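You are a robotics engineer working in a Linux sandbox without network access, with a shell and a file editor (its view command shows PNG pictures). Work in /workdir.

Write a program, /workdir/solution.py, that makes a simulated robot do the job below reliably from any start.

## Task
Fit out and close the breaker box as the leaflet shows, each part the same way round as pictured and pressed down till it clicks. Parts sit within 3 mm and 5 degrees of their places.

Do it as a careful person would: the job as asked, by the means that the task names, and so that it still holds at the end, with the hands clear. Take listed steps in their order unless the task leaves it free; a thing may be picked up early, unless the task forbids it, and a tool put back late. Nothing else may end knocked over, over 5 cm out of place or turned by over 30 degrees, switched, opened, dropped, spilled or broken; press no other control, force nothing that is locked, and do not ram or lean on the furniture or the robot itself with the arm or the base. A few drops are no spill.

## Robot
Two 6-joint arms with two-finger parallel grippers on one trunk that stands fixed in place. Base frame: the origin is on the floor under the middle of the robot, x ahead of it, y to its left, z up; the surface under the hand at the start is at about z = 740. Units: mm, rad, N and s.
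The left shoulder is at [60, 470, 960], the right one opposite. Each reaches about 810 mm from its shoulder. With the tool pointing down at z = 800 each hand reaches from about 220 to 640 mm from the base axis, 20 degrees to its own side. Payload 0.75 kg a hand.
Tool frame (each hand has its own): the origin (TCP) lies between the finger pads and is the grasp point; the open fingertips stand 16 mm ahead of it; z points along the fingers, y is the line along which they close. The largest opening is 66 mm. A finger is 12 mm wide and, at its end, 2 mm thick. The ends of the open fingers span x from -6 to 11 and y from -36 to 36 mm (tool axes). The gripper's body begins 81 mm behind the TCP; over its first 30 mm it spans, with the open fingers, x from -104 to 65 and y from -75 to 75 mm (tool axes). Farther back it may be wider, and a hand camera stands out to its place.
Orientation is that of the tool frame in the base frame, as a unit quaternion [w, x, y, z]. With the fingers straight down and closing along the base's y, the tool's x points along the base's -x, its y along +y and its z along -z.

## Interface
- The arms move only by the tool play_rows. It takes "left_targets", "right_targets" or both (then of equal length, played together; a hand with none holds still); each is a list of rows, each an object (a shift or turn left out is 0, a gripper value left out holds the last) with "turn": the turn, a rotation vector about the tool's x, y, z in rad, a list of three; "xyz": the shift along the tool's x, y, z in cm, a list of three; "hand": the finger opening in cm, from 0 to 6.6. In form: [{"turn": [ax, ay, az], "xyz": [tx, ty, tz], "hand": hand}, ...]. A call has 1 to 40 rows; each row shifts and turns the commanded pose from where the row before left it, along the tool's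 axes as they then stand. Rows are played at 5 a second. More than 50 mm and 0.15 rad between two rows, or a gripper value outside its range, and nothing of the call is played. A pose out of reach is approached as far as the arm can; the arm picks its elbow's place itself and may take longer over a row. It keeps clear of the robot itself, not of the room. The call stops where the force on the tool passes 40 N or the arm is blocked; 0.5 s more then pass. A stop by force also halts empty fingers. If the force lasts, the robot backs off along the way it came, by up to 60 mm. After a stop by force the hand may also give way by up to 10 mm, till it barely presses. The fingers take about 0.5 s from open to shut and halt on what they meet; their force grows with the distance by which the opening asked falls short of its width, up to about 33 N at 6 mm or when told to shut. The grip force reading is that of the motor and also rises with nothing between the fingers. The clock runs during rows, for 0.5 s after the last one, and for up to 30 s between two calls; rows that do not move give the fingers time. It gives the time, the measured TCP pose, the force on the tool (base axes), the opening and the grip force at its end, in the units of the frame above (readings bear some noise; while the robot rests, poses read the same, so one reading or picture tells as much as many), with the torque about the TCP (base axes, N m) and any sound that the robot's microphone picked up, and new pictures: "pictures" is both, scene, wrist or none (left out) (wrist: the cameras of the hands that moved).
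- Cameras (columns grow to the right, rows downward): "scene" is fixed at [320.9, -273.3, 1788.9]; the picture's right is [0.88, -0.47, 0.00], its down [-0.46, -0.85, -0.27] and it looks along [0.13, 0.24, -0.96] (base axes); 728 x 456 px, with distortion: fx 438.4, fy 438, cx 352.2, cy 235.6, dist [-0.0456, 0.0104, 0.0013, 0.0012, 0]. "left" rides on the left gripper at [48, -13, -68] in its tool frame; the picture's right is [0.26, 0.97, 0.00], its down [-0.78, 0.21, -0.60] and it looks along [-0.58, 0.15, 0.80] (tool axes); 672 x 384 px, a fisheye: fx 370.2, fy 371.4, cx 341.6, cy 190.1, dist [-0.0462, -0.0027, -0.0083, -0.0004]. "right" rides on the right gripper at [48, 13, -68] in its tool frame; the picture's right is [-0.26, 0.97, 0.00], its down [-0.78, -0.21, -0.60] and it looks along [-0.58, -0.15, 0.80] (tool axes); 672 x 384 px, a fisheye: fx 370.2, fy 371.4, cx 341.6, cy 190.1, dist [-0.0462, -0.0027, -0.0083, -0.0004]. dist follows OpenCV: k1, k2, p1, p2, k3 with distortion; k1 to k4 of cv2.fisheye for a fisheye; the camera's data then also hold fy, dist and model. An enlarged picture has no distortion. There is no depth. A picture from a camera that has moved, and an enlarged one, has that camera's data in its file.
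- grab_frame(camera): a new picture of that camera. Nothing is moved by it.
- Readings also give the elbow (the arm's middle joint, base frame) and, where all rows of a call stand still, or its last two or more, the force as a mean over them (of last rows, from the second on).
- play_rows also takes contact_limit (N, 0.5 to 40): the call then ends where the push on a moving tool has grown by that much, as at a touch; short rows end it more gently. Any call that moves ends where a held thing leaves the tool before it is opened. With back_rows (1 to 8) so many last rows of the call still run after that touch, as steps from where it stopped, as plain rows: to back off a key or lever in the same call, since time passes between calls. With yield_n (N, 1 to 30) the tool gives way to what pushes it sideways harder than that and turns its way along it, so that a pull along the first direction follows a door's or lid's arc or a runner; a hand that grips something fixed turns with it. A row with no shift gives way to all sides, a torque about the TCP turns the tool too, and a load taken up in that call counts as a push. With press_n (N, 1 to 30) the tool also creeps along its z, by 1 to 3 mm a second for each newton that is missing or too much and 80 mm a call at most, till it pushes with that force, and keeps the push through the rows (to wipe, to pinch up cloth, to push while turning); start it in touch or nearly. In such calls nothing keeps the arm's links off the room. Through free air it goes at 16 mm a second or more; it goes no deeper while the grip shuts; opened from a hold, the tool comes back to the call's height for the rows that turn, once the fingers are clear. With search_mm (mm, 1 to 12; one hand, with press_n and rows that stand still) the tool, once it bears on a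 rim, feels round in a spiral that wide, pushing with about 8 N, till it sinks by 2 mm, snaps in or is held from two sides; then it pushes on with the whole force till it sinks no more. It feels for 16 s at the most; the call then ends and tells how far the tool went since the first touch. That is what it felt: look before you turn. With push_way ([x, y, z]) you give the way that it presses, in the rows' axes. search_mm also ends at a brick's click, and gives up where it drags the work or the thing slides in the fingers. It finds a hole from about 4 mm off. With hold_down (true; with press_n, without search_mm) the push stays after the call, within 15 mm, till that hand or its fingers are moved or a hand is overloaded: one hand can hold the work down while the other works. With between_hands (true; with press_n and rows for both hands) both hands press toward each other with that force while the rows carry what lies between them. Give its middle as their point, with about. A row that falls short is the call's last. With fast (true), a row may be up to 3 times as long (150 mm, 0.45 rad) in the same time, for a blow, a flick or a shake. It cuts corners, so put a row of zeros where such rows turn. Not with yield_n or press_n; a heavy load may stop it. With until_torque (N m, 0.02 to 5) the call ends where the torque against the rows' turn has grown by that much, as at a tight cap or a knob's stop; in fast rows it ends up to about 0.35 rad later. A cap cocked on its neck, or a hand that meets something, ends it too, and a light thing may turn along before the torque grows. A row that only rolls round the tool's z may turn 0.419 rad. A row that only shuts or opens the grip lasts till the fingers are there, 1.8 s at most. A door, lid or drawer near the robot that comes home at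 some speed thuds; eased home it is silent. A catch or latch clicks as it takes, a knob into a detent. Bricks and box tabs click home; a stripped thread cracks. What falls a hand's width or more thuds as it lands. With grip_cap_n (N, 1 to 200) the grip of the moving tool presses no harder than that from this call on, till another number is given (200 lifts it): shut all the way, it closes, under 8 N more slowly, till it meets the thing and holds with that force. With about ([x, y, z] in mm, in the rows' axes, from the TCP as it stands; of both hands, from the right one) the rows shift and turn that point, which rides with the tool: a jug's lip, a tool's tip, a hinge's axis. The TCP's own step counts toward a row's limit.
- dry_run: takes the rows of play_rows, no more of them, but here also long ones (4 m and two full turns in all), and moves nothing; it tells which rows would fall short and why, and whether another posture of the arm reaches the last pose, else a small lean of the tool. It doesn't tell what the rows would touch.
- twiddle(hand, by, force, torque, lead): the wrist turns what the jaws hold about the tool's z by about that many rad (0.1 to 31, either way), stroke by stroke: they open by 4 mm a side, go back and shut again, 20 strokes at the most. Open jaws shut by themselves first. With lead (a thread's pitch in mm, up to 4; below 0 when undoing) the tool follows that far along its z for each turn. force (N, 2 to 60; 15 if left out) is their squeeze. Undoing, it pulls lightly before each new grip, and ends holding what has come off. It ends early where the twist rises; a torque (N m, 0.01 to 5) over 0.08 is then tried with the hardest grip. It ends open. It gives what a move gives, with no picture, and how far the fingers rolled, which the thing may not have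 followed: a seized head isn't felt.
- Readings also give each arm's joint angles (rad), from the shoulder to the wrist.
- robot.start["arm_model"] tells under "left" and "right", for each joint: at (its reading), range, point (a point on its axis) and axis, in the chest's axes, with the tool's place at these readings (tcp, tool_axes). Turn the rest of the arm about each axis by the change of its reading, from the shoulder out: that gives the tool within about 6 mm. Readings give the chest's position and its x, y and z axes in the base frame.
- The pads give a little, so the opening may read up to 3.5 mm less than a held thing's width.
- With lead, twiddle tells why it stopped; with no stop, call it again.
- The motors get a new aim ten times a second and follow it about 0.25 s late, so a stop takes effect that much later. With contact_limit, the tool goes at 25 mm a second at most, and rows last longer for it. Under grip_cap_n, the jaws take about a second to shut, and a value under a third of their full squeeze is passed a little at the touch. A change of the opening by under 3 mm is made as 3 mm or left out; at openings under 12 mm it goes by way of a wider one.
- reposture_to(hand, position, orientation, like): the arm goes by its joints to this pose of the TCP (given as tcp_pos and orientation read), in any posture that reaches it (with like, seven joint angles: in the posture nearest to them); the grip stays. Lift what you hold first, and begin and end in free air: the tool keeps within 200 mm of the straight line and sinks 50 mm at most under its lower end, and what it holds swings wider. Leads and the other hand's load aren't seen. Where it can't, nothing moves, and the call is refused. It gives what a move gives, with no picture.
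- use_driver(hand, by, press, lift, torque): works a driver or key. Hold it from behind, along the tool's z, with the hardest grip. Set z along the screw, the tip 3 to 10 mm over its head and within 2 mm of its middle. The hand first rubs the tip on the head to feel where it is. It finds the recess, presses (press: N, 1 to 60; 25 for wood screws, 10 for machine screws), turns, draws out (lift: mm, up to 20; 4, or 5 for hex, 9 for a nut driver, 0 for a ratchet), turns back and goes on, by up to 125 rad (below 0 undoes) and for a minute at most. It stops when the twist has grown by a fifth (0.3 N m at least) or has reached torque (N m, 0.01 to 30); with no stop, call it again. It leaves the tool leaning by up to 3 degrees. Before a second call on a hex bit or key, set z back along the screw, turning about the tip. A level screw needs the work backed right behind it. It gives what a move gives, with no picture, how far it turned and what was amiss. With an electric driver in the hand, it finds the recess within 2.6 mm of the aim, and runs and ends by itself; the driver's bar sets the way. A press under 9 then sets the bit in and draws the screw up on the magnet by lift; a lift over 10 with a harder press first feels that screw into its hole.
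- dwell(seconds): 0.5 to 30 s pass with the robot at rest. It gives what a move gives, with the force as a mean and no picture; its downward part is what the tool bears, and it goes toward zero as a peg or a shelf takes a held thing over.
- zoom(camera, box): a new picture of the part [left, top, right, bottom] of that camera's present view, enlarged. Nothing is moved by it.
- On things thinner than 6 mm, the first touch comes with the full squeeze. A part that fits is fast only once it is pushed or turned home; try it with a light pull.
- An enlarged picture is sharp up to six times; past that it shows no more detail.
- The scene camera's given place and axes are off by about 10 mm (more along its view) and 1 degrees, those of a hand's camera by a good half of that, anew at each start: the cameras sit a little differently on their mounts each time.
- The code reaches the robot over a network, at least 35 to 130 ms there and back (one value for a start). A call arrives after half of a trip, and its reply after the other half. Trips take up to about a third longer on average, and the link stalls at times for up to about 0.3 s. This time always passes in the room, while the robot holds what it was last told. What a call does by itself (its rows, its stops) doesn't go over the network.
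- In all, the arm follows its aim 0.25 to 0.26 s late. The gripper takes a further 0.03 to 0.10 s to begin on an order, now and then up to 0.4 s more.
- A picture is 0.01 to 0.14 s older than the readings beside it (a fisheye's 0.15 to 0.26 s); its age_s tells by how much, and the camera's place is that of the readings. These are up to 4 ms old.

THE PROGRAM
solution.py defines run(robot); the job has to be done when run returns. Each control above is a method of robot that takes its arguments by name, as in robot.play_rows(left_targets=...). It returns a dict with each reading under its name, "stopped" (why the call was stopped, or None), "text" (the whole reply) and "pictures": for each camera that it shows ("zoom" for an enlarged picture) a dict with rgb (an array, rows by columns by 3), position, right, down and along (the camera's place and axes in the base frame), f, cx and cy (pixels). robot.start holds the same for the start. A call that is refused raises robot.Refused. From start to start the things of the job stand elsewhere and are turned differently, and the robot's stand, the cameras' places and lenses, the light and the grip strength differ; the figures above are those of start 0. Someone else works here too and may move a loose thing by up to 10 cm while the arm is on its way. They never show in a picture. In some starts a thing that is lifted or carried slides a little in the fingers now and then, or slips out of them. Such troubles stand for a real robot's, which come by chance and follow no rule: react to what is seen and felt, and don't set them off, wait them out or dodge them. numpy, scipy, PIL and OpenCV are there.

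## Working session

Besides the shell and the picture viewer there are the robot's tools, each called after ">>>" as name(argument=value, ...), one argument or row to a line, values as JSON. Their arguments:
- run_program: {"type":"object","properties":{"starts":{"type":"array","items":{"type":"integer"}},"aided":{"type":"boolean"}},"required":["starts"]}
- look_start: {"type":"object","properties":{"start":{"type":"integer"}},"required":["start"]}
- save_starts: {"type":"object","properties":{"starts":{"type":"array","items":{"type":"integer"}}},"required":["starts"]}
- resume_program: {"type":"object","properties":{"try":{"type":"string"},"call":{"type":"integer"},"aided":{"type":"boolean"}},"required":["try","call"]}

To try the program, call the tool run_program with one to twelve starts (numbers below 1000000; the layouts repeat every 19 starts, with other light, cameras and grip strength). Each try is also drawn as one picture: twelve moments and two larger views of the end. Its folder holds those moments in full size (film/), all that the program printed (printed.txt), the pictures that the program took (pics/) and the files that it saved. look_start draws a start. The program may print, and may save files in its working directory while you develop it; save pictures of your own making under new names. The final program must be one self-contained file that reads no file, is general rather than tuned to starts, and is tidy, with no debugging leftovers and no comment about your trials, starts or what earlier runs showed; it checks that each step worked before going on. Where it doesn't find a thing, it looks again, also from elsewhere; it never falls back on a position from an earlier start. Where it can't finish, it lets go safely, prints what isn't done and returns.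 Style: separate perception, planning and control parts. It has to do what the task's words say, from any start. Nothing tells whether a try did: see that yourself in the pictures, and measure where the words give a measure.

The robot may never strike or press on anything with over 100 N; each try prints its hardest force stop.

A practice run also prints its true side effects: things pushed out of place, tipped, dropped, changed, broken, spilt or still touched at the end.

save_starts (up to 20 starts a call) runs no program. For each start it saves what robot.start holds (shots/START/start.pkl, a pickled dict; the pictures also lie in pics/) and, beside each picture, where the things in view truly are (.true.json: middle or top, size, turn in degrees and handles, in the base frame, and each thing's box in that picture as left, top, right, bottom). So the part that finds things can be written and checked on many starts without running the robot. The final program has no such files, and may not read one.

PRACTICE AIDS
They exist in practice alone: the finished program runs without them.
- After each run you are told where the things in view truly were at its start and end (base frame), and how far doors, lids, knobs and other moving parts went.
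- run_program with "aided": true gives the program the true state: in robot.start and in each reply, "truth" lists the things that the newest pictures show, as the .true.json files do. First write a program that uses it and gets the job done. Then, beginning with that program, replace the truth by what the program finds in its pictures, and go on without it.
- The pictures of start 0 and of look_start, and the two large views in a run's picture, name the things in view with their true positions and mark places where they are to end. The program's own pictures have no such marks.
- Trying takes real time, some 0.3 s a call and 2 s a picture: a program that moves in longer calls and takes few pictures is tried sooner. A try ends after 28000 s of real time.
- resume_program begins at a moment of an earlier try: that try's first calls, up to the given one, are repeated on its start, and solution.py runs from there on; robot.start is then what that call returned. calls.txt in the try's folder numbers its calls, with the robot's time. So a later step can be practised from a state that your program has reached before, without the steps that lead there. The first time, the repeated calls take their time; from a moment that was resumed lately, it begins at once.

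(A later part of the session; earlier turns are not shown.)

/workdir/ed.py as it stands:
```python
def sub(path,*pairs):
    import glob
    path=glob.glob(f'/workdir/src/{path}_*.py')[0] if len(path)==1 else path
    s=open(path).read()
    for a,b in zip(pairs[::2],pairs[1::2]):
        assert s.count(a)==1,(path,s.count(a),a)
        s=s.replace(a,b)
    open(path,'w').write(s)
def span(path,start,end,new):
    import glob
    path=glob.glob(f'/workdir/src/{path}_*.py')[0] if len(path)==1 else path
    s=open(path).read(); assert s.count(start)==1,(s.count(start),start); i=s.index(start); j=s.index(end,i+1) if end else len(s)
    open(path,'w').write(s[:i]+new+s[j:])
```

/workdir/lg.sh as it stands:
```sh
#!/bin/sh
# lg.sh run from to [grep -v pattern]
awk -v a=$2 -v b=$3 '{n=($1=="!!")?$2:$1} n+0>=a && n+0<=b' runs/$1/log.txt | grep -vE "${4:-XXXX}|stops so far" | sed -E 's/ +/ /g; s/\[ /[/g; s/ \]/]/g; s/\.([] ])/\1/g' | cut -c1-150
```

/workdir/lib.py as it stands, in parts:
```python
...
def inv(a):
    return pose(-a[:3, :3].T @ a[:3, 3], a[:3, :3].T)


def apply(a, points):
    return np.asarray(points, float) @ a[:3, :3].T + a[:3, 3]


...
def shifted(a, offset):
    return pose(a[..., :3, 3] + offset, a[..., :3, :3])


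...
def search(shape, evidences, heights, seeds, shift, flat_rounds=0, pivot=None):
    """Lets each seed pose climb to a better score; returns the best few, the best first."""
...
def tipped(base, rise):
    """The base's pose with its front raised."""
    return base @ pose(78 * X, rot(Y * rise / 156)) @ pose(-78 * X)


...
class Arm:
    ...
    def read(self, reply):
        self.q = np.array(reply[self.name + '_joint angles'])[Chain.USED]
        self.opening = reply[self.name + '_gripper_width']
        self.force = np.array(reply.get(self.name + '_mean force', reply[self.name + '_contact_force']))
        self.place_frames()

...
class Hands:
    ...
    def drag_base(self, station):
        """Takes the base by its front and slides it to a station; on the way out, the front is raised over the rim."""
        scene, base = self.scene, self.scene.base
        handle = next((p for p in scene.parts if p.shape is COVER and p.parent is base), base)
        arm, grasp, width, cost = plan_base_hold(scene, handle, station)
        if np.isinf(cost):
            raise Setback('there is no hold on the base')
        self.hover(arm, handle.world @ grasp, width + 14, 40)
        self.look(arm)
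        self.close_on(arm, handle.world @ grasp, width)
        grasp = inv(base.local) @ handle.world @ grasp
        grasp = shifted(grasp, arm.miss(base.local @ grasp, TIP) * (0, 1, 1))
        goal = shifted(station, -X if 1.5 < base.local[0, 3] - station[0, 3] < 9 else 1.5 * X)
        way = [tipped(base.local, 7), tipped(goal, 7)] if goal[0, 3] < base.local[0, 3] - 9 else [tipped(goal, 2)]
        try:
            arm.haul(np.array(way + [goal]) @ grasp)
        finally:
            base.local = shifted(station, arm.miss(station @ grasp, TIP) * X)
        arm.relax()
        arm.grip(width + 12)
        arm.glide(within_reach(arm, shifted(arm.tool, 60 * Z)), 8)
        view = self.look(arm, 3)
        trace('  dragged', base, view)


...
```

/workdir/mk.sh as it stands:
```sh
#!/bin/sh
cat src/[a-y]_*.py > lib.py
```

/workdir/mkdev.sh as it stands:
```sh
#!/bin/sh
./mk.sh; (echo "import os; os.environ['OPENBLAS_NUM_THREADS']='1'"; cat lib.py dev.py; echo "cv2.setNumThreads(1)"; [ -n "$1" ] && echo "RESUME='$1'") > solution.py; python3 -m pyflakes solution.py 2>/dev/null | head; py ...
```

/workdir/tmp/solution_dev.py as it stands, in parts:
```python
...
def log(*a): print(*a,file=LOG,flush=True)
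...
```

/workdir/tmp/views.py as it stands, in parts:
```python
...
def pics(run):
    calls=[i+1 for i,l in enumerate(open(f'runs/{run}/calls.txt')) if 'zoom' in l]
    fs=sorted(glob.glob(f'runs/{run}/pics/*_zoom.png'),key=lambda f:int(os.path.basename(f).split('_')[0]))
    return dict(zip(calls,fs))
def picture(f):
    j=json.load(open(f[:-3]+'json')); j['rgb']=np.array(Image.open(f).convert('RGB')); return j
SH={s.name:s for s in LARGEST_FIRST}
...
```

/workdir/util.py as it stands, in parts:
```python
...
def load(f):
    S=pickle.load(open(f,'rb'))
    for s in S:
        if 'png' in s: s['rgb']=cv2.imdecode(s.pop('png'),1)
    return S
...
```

```bash
cd /workdir; cat > tmp/x.py <<'E'
exec(open('tmp/views.py').read())
ims=[]
for run in ('028_start97','028_start105','028_start121','028_start128'):
    L=open(f'runs/{run}/log.txt').read(); P=pics(run)
    a=int(re.search(r'(\d+) =====.*main switch',L).group(1)); b=int(re.search(r'(\d+) =====.*cover',L).group(1))
    for name in ('neutral bar','earth bar'):
        best=[]
        for f in glob.glob(f'runs/{run}/s*.pkl'):
            n=int(f[-8:-4])
            if a-60<n<a+130 and n in P:
                d=pickle.load(open(f,'rb')); w=[p for p in d['parts'] if p[0]==name]
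                if not w or not any(x[2] for x in d['arms']): continue
                m=apply(w[0][1],SH[name].middle); c=apply(inv(d['cam']),m); j=json.load(open(P[n][:-3]+'json'))
                u=j['f']*c[:2]/c[2]+(j['cx'],j['cy'])
                if c[2]>0 and (u>50).all() and (u<620).all() and m[2]<30 and m[0]>0: best.append((c[2]+300*(u[1]>330),n,u,j['f']*40/c[2]))
        _,n,u,r=min(best,key=lambda x:x[0]); im=picture(P[n])['rgb']
        ims.append(cv2.resize(cv2.getRectSubPix(im,(int(2*r),int(2*r)),tuple(u)),(340,340),interpolation=cv2.INTER_CUBIC)[::-1,::-1,::-1])
cv2.imwrite('tmp/m.png',np.vstack([np.hstack(ims[0::2]),np.hstack(ims[1::2])]))
E
python3 - < tmp/x.py; sed -n 205,285p src/b_models.py
```

```text
        return pose(apply(placed, self.middle), rot(Z * np.arctan2(placed[1, 0], placed[0, 0]))) @ pose(-self.middle)

    def hidden(self, points, directions):
        return np.any([pierced(s, points, directions) for s in self.solids], axis=0).T

    def sample_faces(self):
        """Points on the surface, and for each line of sight the share that each has in what shows."""
        areas = np.array([ConvexHull(s.vertices).area for s in self.solids])
        materials = np.array([s.material for s in self.solids])
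        self.areas = np.bincount(materials, areas)
        stress = np.where(materials == self.material, 1, max(1, 0.16 * areas.sum() / self.areas[self.mark]))
        density = (200 + 4 * self.radius) / (areas @ stress)
        patches = [scatter_points(s, k * density) for s, k in zip(self.solids, stress)]
        source = np.repeat(np.arange(len(areas)), [len(p[0]) for p in patches])
        points, normals, weights = map(np.concatenate, zip(*patches))
        seen = ~self.hidden(points + 0.05 * normals, SIGHT_LINES) | (abs(SIGHT_LINES @ normals.T) < 0.05)
        outside = seen.mean(0) > 0.1
        self.points, self.normals, self.materials = points[outside], normals[outside], materials[source[outside]]
        self.exposure = np.float32(seen * weights * stress[source])[:, outside]
        self.exposure /= (self.exposure * np.maximum(SIGHT_LINES @ self.normals.T, 0)).sum(1).mean()

    def sample_edges(self):
        """Points on the edges, and for each line of sight the share that each has in the outline."""
        rows, spacing = [], 2 + self.radius / 8
        for solid in (s for s in self.solids if s.material != GREY):
            low, high = solid.vertices.min(0), solid.vertices.max(0)
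            for axis, a, b in itertools.product(range(3), (-1, 1), (-1, 1)):
                out, along, count = np.roll([0, a, b], axis), np.eye(3)[axis], round((high - low)[axis] / spacing)
                rows += [((low + high + (out + t * along) * (high - low)) / 2, along, out)
                         for t in np.linspace(-1, 1, 2 * count + 1)[1::2]]
        points, along, out = np.array(rows).transpose(1, 0, 2)
        front, back = (~self.hidden(points + 0.05 * out, way * SIGHT_LINES) for way in (1, -1))
        sharp = (front & back).mean(0) > 0.08
        self.edge_points, self.edge_axes = points[sharp], along[sharp].argmax(1)
        self.edge_exposure = np.float32(front * (0.3 + 0.7 * back))[:, sharp]
        self.edge_exposure /= self.edge_exposure.sum(1, keepdims=True)

    def nearest(self, placed, like):
        """Of the poses in which the part looks as placed, the one most like the given."""
        return min(placed @ self.twins, key=lambda p: apart(p, like)[1])


def grip(axis, x, y, z):
    return axis, extents(x, y, z)


def module(name, width, colour):
    w = width / 2 - 0.1
    grips = [grip(axis, 22.5, w, (38, 64)) for axis in (0, 1)] + [grip(1, 30, w, (6, 38))]
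    return Shape(name, module_solids(width, colour), colour,
                 grips + [grip(2, x, w, (0, 38)) for x in ((-41, -25), (25, 41))], UPRIGHT + ON_SIDE)


def bar(name, colour):
    grips = [grip(0, 6, 14, (4, 22)), grip(0, 6, 14, (12, 22)), grip(1, 6, 26, (4, 22)), grip(2, 4, 14, (0, 30))]
    return Shape(name, bar_solids(colour), colour, grips, UPRIGHT + ON_FACE, [Z])


BASE = Shape('base', base_solids(), YELLOW, [grip(0, (-78, -75), 40, (8, 24))], UPRIGHT, rests=UPRIGHT)
COVER = Shape('cover', cover_solids(), YELLOW,
              [grip(0, x, 20, (45, 60)) for x in ((-67.5, -59.5), (59.5, 67.5))], UPRIGHT, rests=UPRIGHT)
MAIN_SWITCH, SAFETY_SWITCH = module('main switch', 36, RED), module('safety switch', 36, BLUE)
ORANGE_BREAKER, GREEN_BREAKER, BLACK_BREAKER = (
    module(name + ' breaker', 18, colour) for name, colour in (('orange', AMBER), ('green', GREEN), ('black', DARK)))
NEUTRAL_BAR, EARTH_BAR = bar('neutral bar', BLUE), bar('earth bar', GREEN)
BUSBAR = Shape('busbar', busbar_solids(), ORANGE,
               [grip(axis, (-6.5, 2.5), 9, (15, 29)) for axis in (0, 1)] + [grip(0, (-4.5, 6.5), 14, (8, 15))], ON_FACE)
BUSBAR_WAYS = pose(1.25 * X, YAWS[::6]) @ pose(-1.25 * X)
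PLATE = Shape('blanking plate', plate_solids(), WHITE,
              [grip(0, 25, 8.8, (4, 12)), grip(1, 14, 8.8, (4, 12)), grip(2, 14, 8, (0, 12))],
              UPRIGHT + ON_SIDE + UPSIDE_DOWN, [Z])
ENTRY = Shape('cable entry', entry_solids(), DARK,
              [grip(0, 7, 10, (0, 18)), grip(1, 7, 17, (0, 18)), grip(2, 7, 10, (0, 18))], UPRIGHT + ON_FACE + UPSIDE_DOWN, [X, Y, Z])

# The leaflet: each part, in the order of fitting, with its place in the base.
LEAFLET = ([(ENTRY, (-76.5, y, 6)) for y in (60, -60)]
           + [(NEUTRAL_BAR, (58, 48, 3)), (EARTH_BAR, (58, -48, 3)), (MAIN_SWITCH, (0, 81, 5)), (SAFETY_SWITCH, (0, 45, 5))]
           + [(shape, (0, 18 - 18 * i, 5))
              for i, shape in enumerate([ORANGE_BREAKER] + 2 * [BLACK_BREAKER] + 2 * [GREEN_BREAKER])]
           + [(BUSBAR, (-35, -9, 35)), (COVER, (0, 0, 24)), (PLATE, (0, -72, 66)), (PLATE, (0, -90, 66))])
LARGEST_FIRST = [BASE, COVER, MAIN_SWITCH, SAFETY_SWITCH, ORANGE_BREAKER, GREEN_BREAKER, BLACK_BREAKER,
```

View /workdir/tmp/m.png

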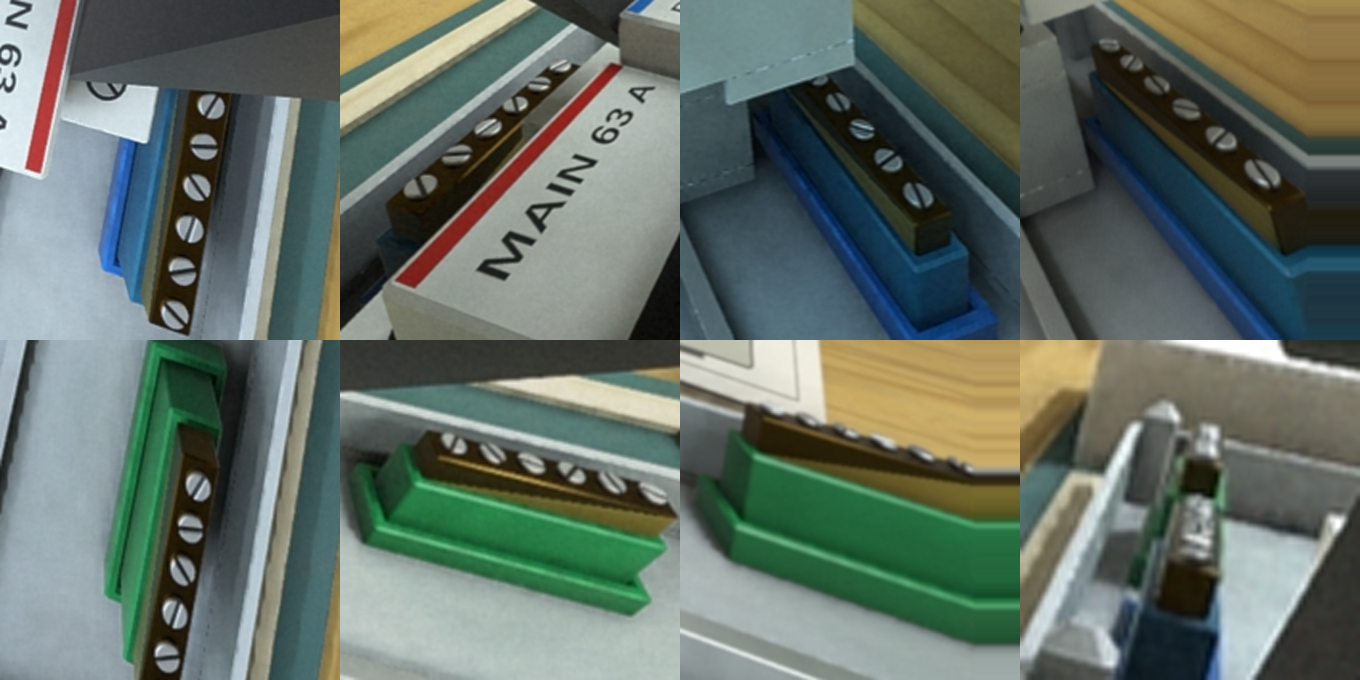

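```bash
cd /workdir && grep -E "=====|SETBACK|CRASH" runs/028_start114/log.txt | cut -c1-120 | sed -n 7,14p; a=$(grep "SETBACK the black" runs/028_start114/log.txt | cut -d' ' -f1); ./lg.sh 028_start114 $((a-130)) $((a+5)) "glance|  fit|lower" | cut -c1-150 | head -70
```

```text
529 ===== t=820 real=967 cpu=77 mem=259 orange breaker
573 ===== t=877 real=1047 cpu=81 mem=259 black breaker
694 SETBACK the black breaker does not go home 
818 ===== t=1223 real=1521 cpu=110 mem=259 black breaker
892 SETBACK the base does not go where it should 
977 ===== t=1447 real=1792 cpu=124 mem=259 green breaker
1014 ===== t=1492 real=1847 cpu=129 mem=259 green breaker
1082 ===== t=1607 real=1968 cpu=138 mem=259 busbar
564 lined up [-1.8 -0.8 -0.4]
568 press 10.00 [0.1 -0.9 -0] [-9.8 7.4 13.7] 44.20
569 press 14.00 [-0.8 -1.7 0.4] [-4.6 4.2 17.2] 44.20
 !! 570 ['heard: snap'] None
570 press 18.00 [-1.4 -0.6 -1.2] [-6.1 2 18.1] 44.20
573 ===== t=877 real=1047 cpu=81 mem=259 black breaker
575 base? 0.51 0.47 [-1.2 0.8 0] <base [-17 1 23] t3/3 err [-0.4 0.2 -0] dy-0> v575
578 travel left [-0.3 1.8 -1.8] reach 382.89
580 lying <black b [-65 230 36] t0/0 err [-0.4 0.3 0.8] dy-0> v580 left 45.00 3.74
585 at grasp [-0.6 -0.1 0.7] [-4.9 2.4 3.2]
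586 gripped 45.00 44.20 [0.1 -0.1 0.7]
587 lifted 30 [-0.1 -0.1 31.7]
589 held 0.42 0.38 0.41 0.15 | 1.01 1.20 1.13 6.78
589 carrying <black b [-66 229 67] t0/0 err [-0.1 -0.6 -0.1] dy-0> v589
589 shift in hand [0.5 -0.1 -0.6 -0.2 0.2 -0.2]
589 put True [-16.9 0.4 9.1] [-0.1 0 1]
591 travel left [1.4 1 -1.6] reach 562.57
593 held 0.33 0.33 0.09 | 0.50 1.05 6.78
593 carrying <black b [-15 -3 119] t3/3 err [0.7 -0.1 0.7] dy-0> v593
593 lined up [0.7 1.2 -1.8]
598 held 0.45 0.48 | 0.54 0.32
598 carrying <black b [-14 1 53] t3/2 err [0.4 0.6 0.2] dy1> v598
601 lined up [-0 -0.7 1]
607 wiggle 0 [-2.3 -4.3 4] [15.9 -16.7 -3.2] 44.20
608 wiggle 1.50 [-3 -4.3 3.2] [16.7 -15.3 -4.3] 44.20
609 wiggle 2.50 [-4.1 -4.1 2.9] [15.5 -16.5 -2.7] 44.20
610 press 10.00 [-2.9 -3 2] [-7.2 2.6 10.3] 44.20
611 press 14.00 [-3.1 -3 2] [-5.3 1 13.8] 44.20
612 press 18.00 [-3.7 -3 1.9] [-5.5 0.8 16.4] 44.20
613 press 22.00 [-3.8 -3.2 1.4] [-1.1 -2.8 21.7] 44.20
614 press 26.00 [-3.6 -3 1.8] [-7.1 2.6 25.6] 44.20
615 press 30.00 [-4.3 -3 -1.2] [-5.5 -1.8 25.2] 44.50
619 base? 0.38 0.48 [-3.9 0.9 0.9] <base [-21 2 24] t3/3 err [-0 -0.1 1] dy-0> v619
621 held 0.45 0.48 0.09 | 0.98 1.57 8.63
621 carrying <black b [-17 -5 62] t2/2 err [0.8 -0 -0.2] dy-0> v621
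625 held 0.47 0.48 0.13 | 0.70 1.05 10.06
625 carrying <black b [-18 3 54] t4/3 err [0.3 1.5 0.4] dy-0> v625
625 lined up [0.8 0.4 -0.5]
629 wiggle 0 [-0.8 -3.6 8.2] [16.8 -17.7 -1.8] 44.20
630 wiggle 1.50 [-2.7 -1.9 7.3] [14.1 -12.7 -1] 44.20
631 wiggle 2.50 [-2.9 -1.2 6.8] [11 -8.8 1.3] 44.20
632 wiggle 3.50 [-1.2 -0.5 5.9] [13 -10.6 1.8] 44.20
633 wiggle 1.50 [-2.3 -0.4 5.7] [11.2 -11.3 2.9] 44.20
634 wiggle 3 [-1.5 -0.1 5.4] [9.9 -9.7 4.5] 44.20
637 base? 0.40 0.46 [-0.9 6 0.6] <base [-22 8 24] t1/0 err [-0.6 0.1 1.2] dy-0> v637
639 held 0.47 0.48 | 1.49 1.38
639 carrying <black b [-21 6 57] t3/3 err [0.3 0.6 0.2] dy-1> v639
643 held 0.52 0.52 | 1.79 1.71
643 carrying <black b [-21 7 57] t2/1 err [0.7 0.6 0.5] dy-0> v643
643 lined up [-0.5 0.3 2]
647 wiggle 0 [0.6 -2.5 6.4] [14.3 -15.2 -2.1] 44.20
648 wiggle 1.50 [-0.7 0.7 2.9] [2.4 -3.2 -1.9] 44.20
649 press 10.00 [-0.5 0.7 -0.4] [-7.1 6.6 13] 44.20
650 press 14.00 [0.2 0.8 -0] [3.5 -2.2 18] 44.20
651 press 18.00 [0.2 0.7 0.1] [7 -7.2 21.1] 44.20
652 press 22.00 [-0.2 0.7 -0.4] [7.1 -7.3 22.7] 44.20
653 press 26.00 [-0.2 0.2 -0.3] [2.8 -4.1 25.8] 44.20
654 press 30.00 [-0.2 0.2 -0.3] [9.4 -8.6 29.7] 44.20
655 press 34.00 [0.5 0.4 -0.5] [4.7 -4.7 34.2] 44.20
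659 base? 0.50 0.47 [-1.8 7.4 0] <base [-23 16 24] t1/0 err [-0.5 0.8 1.2] dy-0> v659
661 held 0.40 0.46 | 1.44 1.96
661 carrying <black b [-22 11 48] t0/1 err [0.6 0.3 -0.7] dy-0> v661
668 held 0.45 0.45 | 1.57 1.50
668 carrying <black b [-22 17 56] t2/2 err [0.8 0 0.8] dy-0> v668
669 lined up [-0.1 -0.4 -0.6]
672 wiggle 0 [0.6 -0.9 8.3] [13.6 -13.2 -2] 44.20
673 wiggle 1.50 [0.6 0.7 8.9] [11.9 -10.5 -0.7] 44.20
674 wiggle 2.50 [0.1 2.8 7.4] [11.9 -10.8 -1.5] 44.20
675 wiggle 3.50 [-1.2 2 5.2] [13.8 -11.7 0.2] 44.20
679 press 10.00 [-1 -1.4 -0.3] [11.1 -10.6 10.5] 44.20
```

```bash
cd /workdir && a=$(grep "SETBACK the blank" runs/028_start120/log.txt | cut -d' ' -f1); ./lg.sh 028_start120 $((a-30)) $((a+80)) "glance|  fit|held|survey" | cut -c1-150 | head -60
```

```text
728 gripped 50.00 48.80 [0.6 1.2 0.7]
729 lifted 30 [0.2 0.1 28.8]
731 carrying <blankin [-134 -406 36] t9/1 err [0.1 -0.3 0.2] dy-1> v731
731 shift in hand [-0.2 0.2 0.3 -0.1 -0.5 -0.1]
731 put True [54.4 -71.1 66.5] [0 -0 1]
734 travel right [0.7 -0 -0.6] reach 576.77
738 carrying <blankin [55 -74 78] t0/9 err [0.5 -1 -0.8] dy0> v738
743 lined up [0.1 -0.2 -1.9]
744 lower 2.07 [0.3 0.7 1.7] [-9.8 -9 2.9]
745 lower 0.03 [0.1 1 1.9] [-9.1 -7.3 -1.2]
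746 lower -2.00 [0.3 0.7 1.7] [-2.1 -1.6 3.4]
747 slide [-0.3 -0.2 1.2] [-9.2 -8.4 1.3]
748 press 10.00 [0.3 -1.5 0.8] [4.9 3.9 12.5] 48.80
749 press 14.00 [-0.1 -1.4 0.4] [6.3 4.4 15.7] 48.80
750 press 18.00 [-0.2 -1.5 -0.2] [2.2 2.9 18.4] 48.80
751 press 22.00 [-0.1 -1.4 0.4] [-9.7 -8.3 19.8] 48.80
752 press 26.00 [-0.1 -1.5 -0.3] [-11.6 -9.5 22.3] 48.80
756 base? 0.51 0.47 [0 -0.3 0.1] <base [54 1 20] t0/0 err [-0.2 0.3 0.8] dy-0> v756
758 carrying <blankin [55 -70 84] t1/8 err [-0.1 -0.8 -1.5] dy-0> v758
758 SETBACK the blanking plate does not go home 
762 carrying <blankin [56 -69 99] t1/8 err [0.3 -0.3 -1.4] dy0> v762
764 travel right [0.6 0 -0.4] reach 524.35
766 carrying <blankin [16 -199 17] t0/8 err [0.9 -0.5 -0.7] dy-0> v766
766 lined up [0.9 0.1 -0.6]
767 lower 8.81 [0.5 -0.1 9] [-3.7 -2.7 4.1]
768 lower 6.23 [-0.3 -0.7 5.3] [-6.7 -4.5 3.3]
769 lower 3.65 [-0.1 0.8 4.8] [0.3 -0.8 1.1]
770 lower 1.08 [1.9 0.8 2.7] [0.4 -0.5 3.5]
771 lower -1.50 [0.9 0.6 0.2] [0.6 0 2.6]
777 travel right [0.2 -0.9 2.2] reach 372.29
778 base? 0.52 0.48 [-0 -0.2 0.1] <base [54 1 20] t0> v778
789 base? 0.52 0.48 [-0 -0.2 0.1] <base [54 1 20] t0> v789
792 travel right [-1.4 0.9 -1.4] reach 424.09
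794 lying <blankin [-122 -325 6] t0/0 err [-0.3 -0.2 -0.1] dy0> v794 right 50.00 2.50
797 lower 4.97 [0.6 -0.4 5.4] [-4.1 -4.8 4.3]
798 lower 2.49 [-0.1 -1.1 2.8] [-3.8 -4.6 5.1]
799 lower 0.00 [-0.5 -1.4 -0.1] [-4.3 -5.5 3.9]
801 at grasp [-0.1 -0.3 -1] [1.2 -0.7 -5.7]
802 gripped 50.00 48.80 [1.1 1.3 1.1]
803 lifted 30 [-1.4 -1.2 29.3]
805 carrying <blankin [-123 -325 38] t0/0 err [-0.6 -0.5 0.9] dy-0> v805
805 shift in hand [0.1 -0.1 -0 0.2 -0.3 -0.1]
805 put True [54 -70.8 66.5] [0 0 1]
808 travel right [0.8 0.6 1.4] reach 576.70
812 carrying <blankin [54 -72 79] t1/1 err [0.4 0.1 -0.1] dy-0> v812
813 lined up [0.4 0.1 0.4]
814 lower 3.60 [0.6 -0.1 4.6] [-1.8 -1.8 3]
815 lower 0.80 [-0.1 0.4 1.3] [-6.3 -5.1 2.4]
816 lower -2.00 [0.1 1.2 0.5] [-7.2 -5.6 4.2]
817 slide [0.1 -0.8 0.5] [-4.7 -5.1 1.4]
818 press 10.00 [-0.3 -1.1 0.2] [4.6 2.7 14.9] 48.80
 !! 819 ['heard: snap'] None
819 press 14.00 [0.8 -1.4 0.4] [9.2 5.7 21.4] 48.80
822 ===== t=1190 real=1411 cpu=111 mem=260 blanking plate
824 base? 0.51 0.47 [0.4 -0.5 0.1] <base [54 1 20] t0/0 err [0 0.2 0.8] dy-0> v824
828 travel right [0.4 0.8 1.1] reach 525.53
830 lying <blankin [15 -197 6] t0/0 err [-0.2 -0.5 -0.1] dy0> v830 right 50.00 1.96
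832 lower 2.56 [-0.8 -0.3 2.8] [-4.8 -3.9 3.9]
833 lower 0.00 [0.1 -0.2 1] [-3.4 -1.9 4.2]
833 at grasp [0.1 -0.2 1] [-3.4 -1.9 4.2]
```

```bash
cd /workdir && for s in 112 105 108 126; do a=$(grep "!!.*40 N" runs/028_start$s/log.txt | awk '{print $2}'); echo "-- $s $a"; ./lg.sh 028_start$s $((a-14)) $((a+7)) "glance|  fit|held|survey|lower" | cut -c1-110; done; python3 tmp/ins.py "breaker|switch" "028" | tail -30
```

```text
-- 112 1141
1128 travel right [0.6 -0.8 2.3] reach 372.17
1131 travel left [-0.1 -2 1.3] reach 493.04
1139 at grasp [-0 -1 1.3] [6.1 -3.3 0.1]
1140 gripped 8.00 7.20 [-0.4 -0.4 0.8]
 !! 1141 ['stopped in row 18 (left hand): the force on the tool passed its limit at 40 N (the readings are fro
1141 haul [0 0 0] [-7.9 -0.7 3.3] [19.9 -10.7 -1.2] 7.40
1142 haul [4 0.4 -2] [-7.7 -1.5 2.7] [-27.1 14.2 2.7] 7.40
1143 haul [8 1.3 -3.6] [-4.2 -1.4 3] [-24.1 11.7 1.2] 7.40
1144 haul [10.5 2.1 -5.4] [-0.1 -1.1 2.6] [-15.7 6.5 1] 7.40
1145 haul [10.6 2.8 -6.9] [-1.5 -1.2 0.4] [-20.8 8.4 0.1] 7.40
1146 haul [11.5 3.5 -7.2] [-1.5 -1.1 0.3] [-21.8 8.4 1.9] 7.40
1147 haul [11.5 3.5 -7.2] [-0.2 -1.1 1.7] [1.7 -0.5 8.2] 7.40
1148 haul [11.6 4.2 -8.2] [-0.3 -1 1.2] [-13.6 5.9 6.5] 7.40
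-- 105 848
836 travel right [0 0.7 1.8] reach 372.41
839 travel left [-0 0.3 -0] reach 526.46
846 at grasp [0.3 -0 -0.8] [-6.7 5.9 0]
847 gripped 8.00 7.50 [-0.2 -0.1 -0.7]
 !! 848 ['stopped in row 10 (left hand): the force on the tool passed its limit at 40 N (the readings are from
848 haul [0 0 0] [-25.3 -0.3 2.9] [7.5 -5.5 4.1] 7.50
849 haul [4 0.2 -1.7] [-1.5 -0.5 2.4] [-15.8 12.1 -0.1] 7.50
850 haul [4.9 0.4 -3.2] [-1.6 -0.2 1.8] [-3.5 2.3 1.2] 7.50
851 haul [5.8 0.6 -4.3] [-1.8 -0.3 0.6] [-21.2 15.3 -1] 7.50
852 haul [5.8 0.6 -4.3] [-0.6 0.3 0.8] [10.2 -9.5 -6.1] 7.50
-- 108 1057
1043 ===== t=1593 real=1780 cpu=131 mem=256 nest
1044 base? 0.51 0.47 [-0.5 -0.9 0.1] <base [-13 1 23] t3/3 err [-0.3 0.2 1] dy-0> v1044
1047 travel right [-0.1 -0.4 1.9] reach 372.38
1050 travel left [0.1 -0.8 1.6] reach 505.79
1055 at grasp [0.3 -0.1 -0.1] [-8.6 6.9 0.9]
1056 gripped 8.00 7.60 [-0.4 0.3 -1]
 !! 1057 ['stopped in row 15 (left hand): the force on the tool passed its limit at 40 N (the readings are fro
1057 haul [0 0 0] [-22.5 -0.7 4.1] [15.4 -11.9 -1.2] 7.60
1058 haul [4 0.4 -2.5] [-10.2 -1.6 3.9] [-22 17.1 0.2] 7.60
1059 haul [8 1.4 -4.9] [-9.8 -1.8 4] [-16.3 11 4.8] 7.60
1060 haul [12 2.5 -7.3] [-6.3 -1.8 4] [-20.3 11.7 4.4] 7.60
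1061 haul [15 3.6 -9.6] [-5.4 -1.6 3.2] [-23.6 13.1 6.4] 7.60
1062 haul [15 4.5 -11.5] [-5.4 -1.6 3.2] [-20.2 9.9 9] 7.60
1063 haul [15 5.5 -13.5] [-4.1 -1.5 4.9] [-3.6 -1.8 17.1] 7.60
1064 haul [15 6.4 -15] [-4 -1.3 4.9] [-19.8 9.2 12.2] 7.60
-- 126 1405
1393 ===== t=2164 real=2363 cpu=169 mem=258 nest
1394 base? 0.57 0.54 [0.7 -0.6 0] <base [-11 -0 23] t3/2 err [-0.1 -0.4 1.2] dy-0> v1394
1397 travel right [-0.7 -0.1 2.1] reach 495.53
1403 at grasp [-1 -0 -0.6] [-4.3 -3.5 3.1]
1404 gripped 8.00 7.40 [-0 0.6 0.3]
 !! 1405 ['stopped in row 17 (right hand): the force on the tool passed its limit at 40 N (the readings are fr
1405 haul [0 0 0] [-8.1 0.9 2.2] [15.8 9.6 -1.2] 7.40
1406 haul [4 -0.5 -1.3] [-5.1 1.3 2.6] [-20.5 -11.1 -0.8] 7.40
1407 haul [7.1 -1.3 -2.9] [-2.6 1.3 2.5] [-11.5 -6.1 0.4] 7.40
1408 haul [8.6 -2.1 -4.4] [-2.6 1.3 2.5] [-9.5 -6 1] 7.40
1409 haul [10.2 -2.8 -5.9] [-2.2 1 2.2] [-14.1 -6.4 3.3] 7.40
1410 haul [11.5 -3.4 -7.2] [-2 1.4 -0.5] [-6.9 -1.4 0.9] 7.40
1411 haul [12.6 -4.3 -6.9] [-0.4 0.7 0] [2.5 3.1 5.2] 7.40
028/120 530 gre l 541 LL(0.2,-3.5,1)ppppppL(-0.7,-3.5,1)ppp*22[0.6,-2.5,0.1]
028/120 591 gre l 547 LL(-0.3,-2.4,2)w3ppo*18[-0.6,-0.8,0.3]ppp*
028/121 224 mai l 538 LL(0.1,-2.0,3)w1pp*18[-0.1,-0.3,0.1]
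028/121 292 saf r 524 LL(0.6,0.4,2)pp*18[0.5,0.3,-0.4]
028/121 360 ora r 532 LL(-0.4,-1.8,2)pppo*22[0.3,-1.7,-0.2]*26[0.3,-1.7,-0.2]
028/121 396 bla r 490 LL(0.1,-0.5,2)w1*10[0.0,-1.2,0.6]
028/121 459 bla r 533 LL(0.3,0.5,2)w2ppppp*30[0.8,-1.0,0.5]
028/121 498 gre r 490 LL(-0.2,-0.8,2)p*14[0.3,-0.8,0.8]
028/121 561 gre r 537 LL*(0.6,-0.5,3)w-0
028/126 689 mai l 530 LL(-0.8,-1.5,3)w3ppp*22[-1.0,-0.9,1.8]
028/126 834 saf l 552 LL(-0.8,-1.0,1)pp*18[-1.0,0.2,-0.0]
028/126 899 ora r 539 LL(1.4,-0.1,3)w2ppp*22[0.5,-0.0,0.3]
028/126 975 bla r 535 LL(1.0,-0.2,2)w2p*14[0.5,-0.4,0.4]
028/126 1071 bla r 536 LL(0.1,-1.2,2)w2p*14[0.7,-0.8,1.5]
028/126 1141 gre r 540 LL(0.1,-0.0,1)pp*18[-0.0,-0.3,-0.3]
028/126 1216 gre r 532 LL(0.3,-0.4,1)pp*18[0.4,-0.3,-1.4]
028/128 452 mai r 540 LL(1.0,-0.5,3)w2pp*18[0.4,-1.3,1.1]
028/128 520 saf r 528 LL(0.4,-0.6,2)ppo*18[1.1,-0.2,0.7]*22[1.6,-0.4,0.5]
028/128 558 ora l 559 LL(0.1,-0.8,2)ppp*22[-0.3,-0.3,-0.6]
028/128 598 bla r 500 LL*(0.5,0.3,2)p
028/128 665 bla r 541 LL(0.3,1.2,2)w2*10[0.5,0.0,1.8]
028/128 700 gre r 499 LL*(0.2,0.5,4)w1
028/128 764 gre r 525 LL(0.4,0.3,2)pp*18[-0.3,-0.4,1.1]o*
028/97 367 mai l 541 LL(-0.4,-1.3,1)ppp*22[-1.4,-0.5,-0.5]
028/97 437 saf r 540 LL(0.0,0.2,2)pp*18[0.3,-0.5,-0.2]
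028/97 475 ora l 561 LL(-1.0,-1.3,1)pp*18[-0.7,-0.6,0.1]
028/97 511 bla r 500 LL(-0.2,-0.2,2)w2ppp*22[-0.3,-0.7,0.4]
028/97 580 bla r 542 LL*(1.1,-1.1,2)p
028/97 613 gre r 497 LL(2.3,-0.4,5)w2p*14[1.6,-1.7,1.3]
028/97 677 gre r 546 LL(0.3,0.5,3)w2ppp*22[-0.7,-0.8,-0.8]
```

```bash
cd /workdir && python3 - <<'E'
from ed import *
sub('i',"""        goal = shifted(station, -X if 1.5 < base.local[0, 3] - station[0, 3] < 9 else 1.5 * X)
        way = [tipped(base.local, 7), tipped(goal, 7)] if goal[0, 3] < base.local[0, 3] - 9 else [tipped(goal, 2)]
""","""        outward = base.local[0, 3] - station[0, 3]
        goal = shifted(station, -X if 1.5 < outward < 10 else 1.5 * X)
        way = [tipped(base.local, 7), tipped(goal, 7)] if outward > 10 else [tipped(goal, 5 if outward < -10 else 2)]
""",'''on the way out, the front is raised over the rim."""''','''the front is raised over the nest's rim."""''')
E
cp -r src bak/src029; ./mkdev.sh
```

```text
(no output)
```

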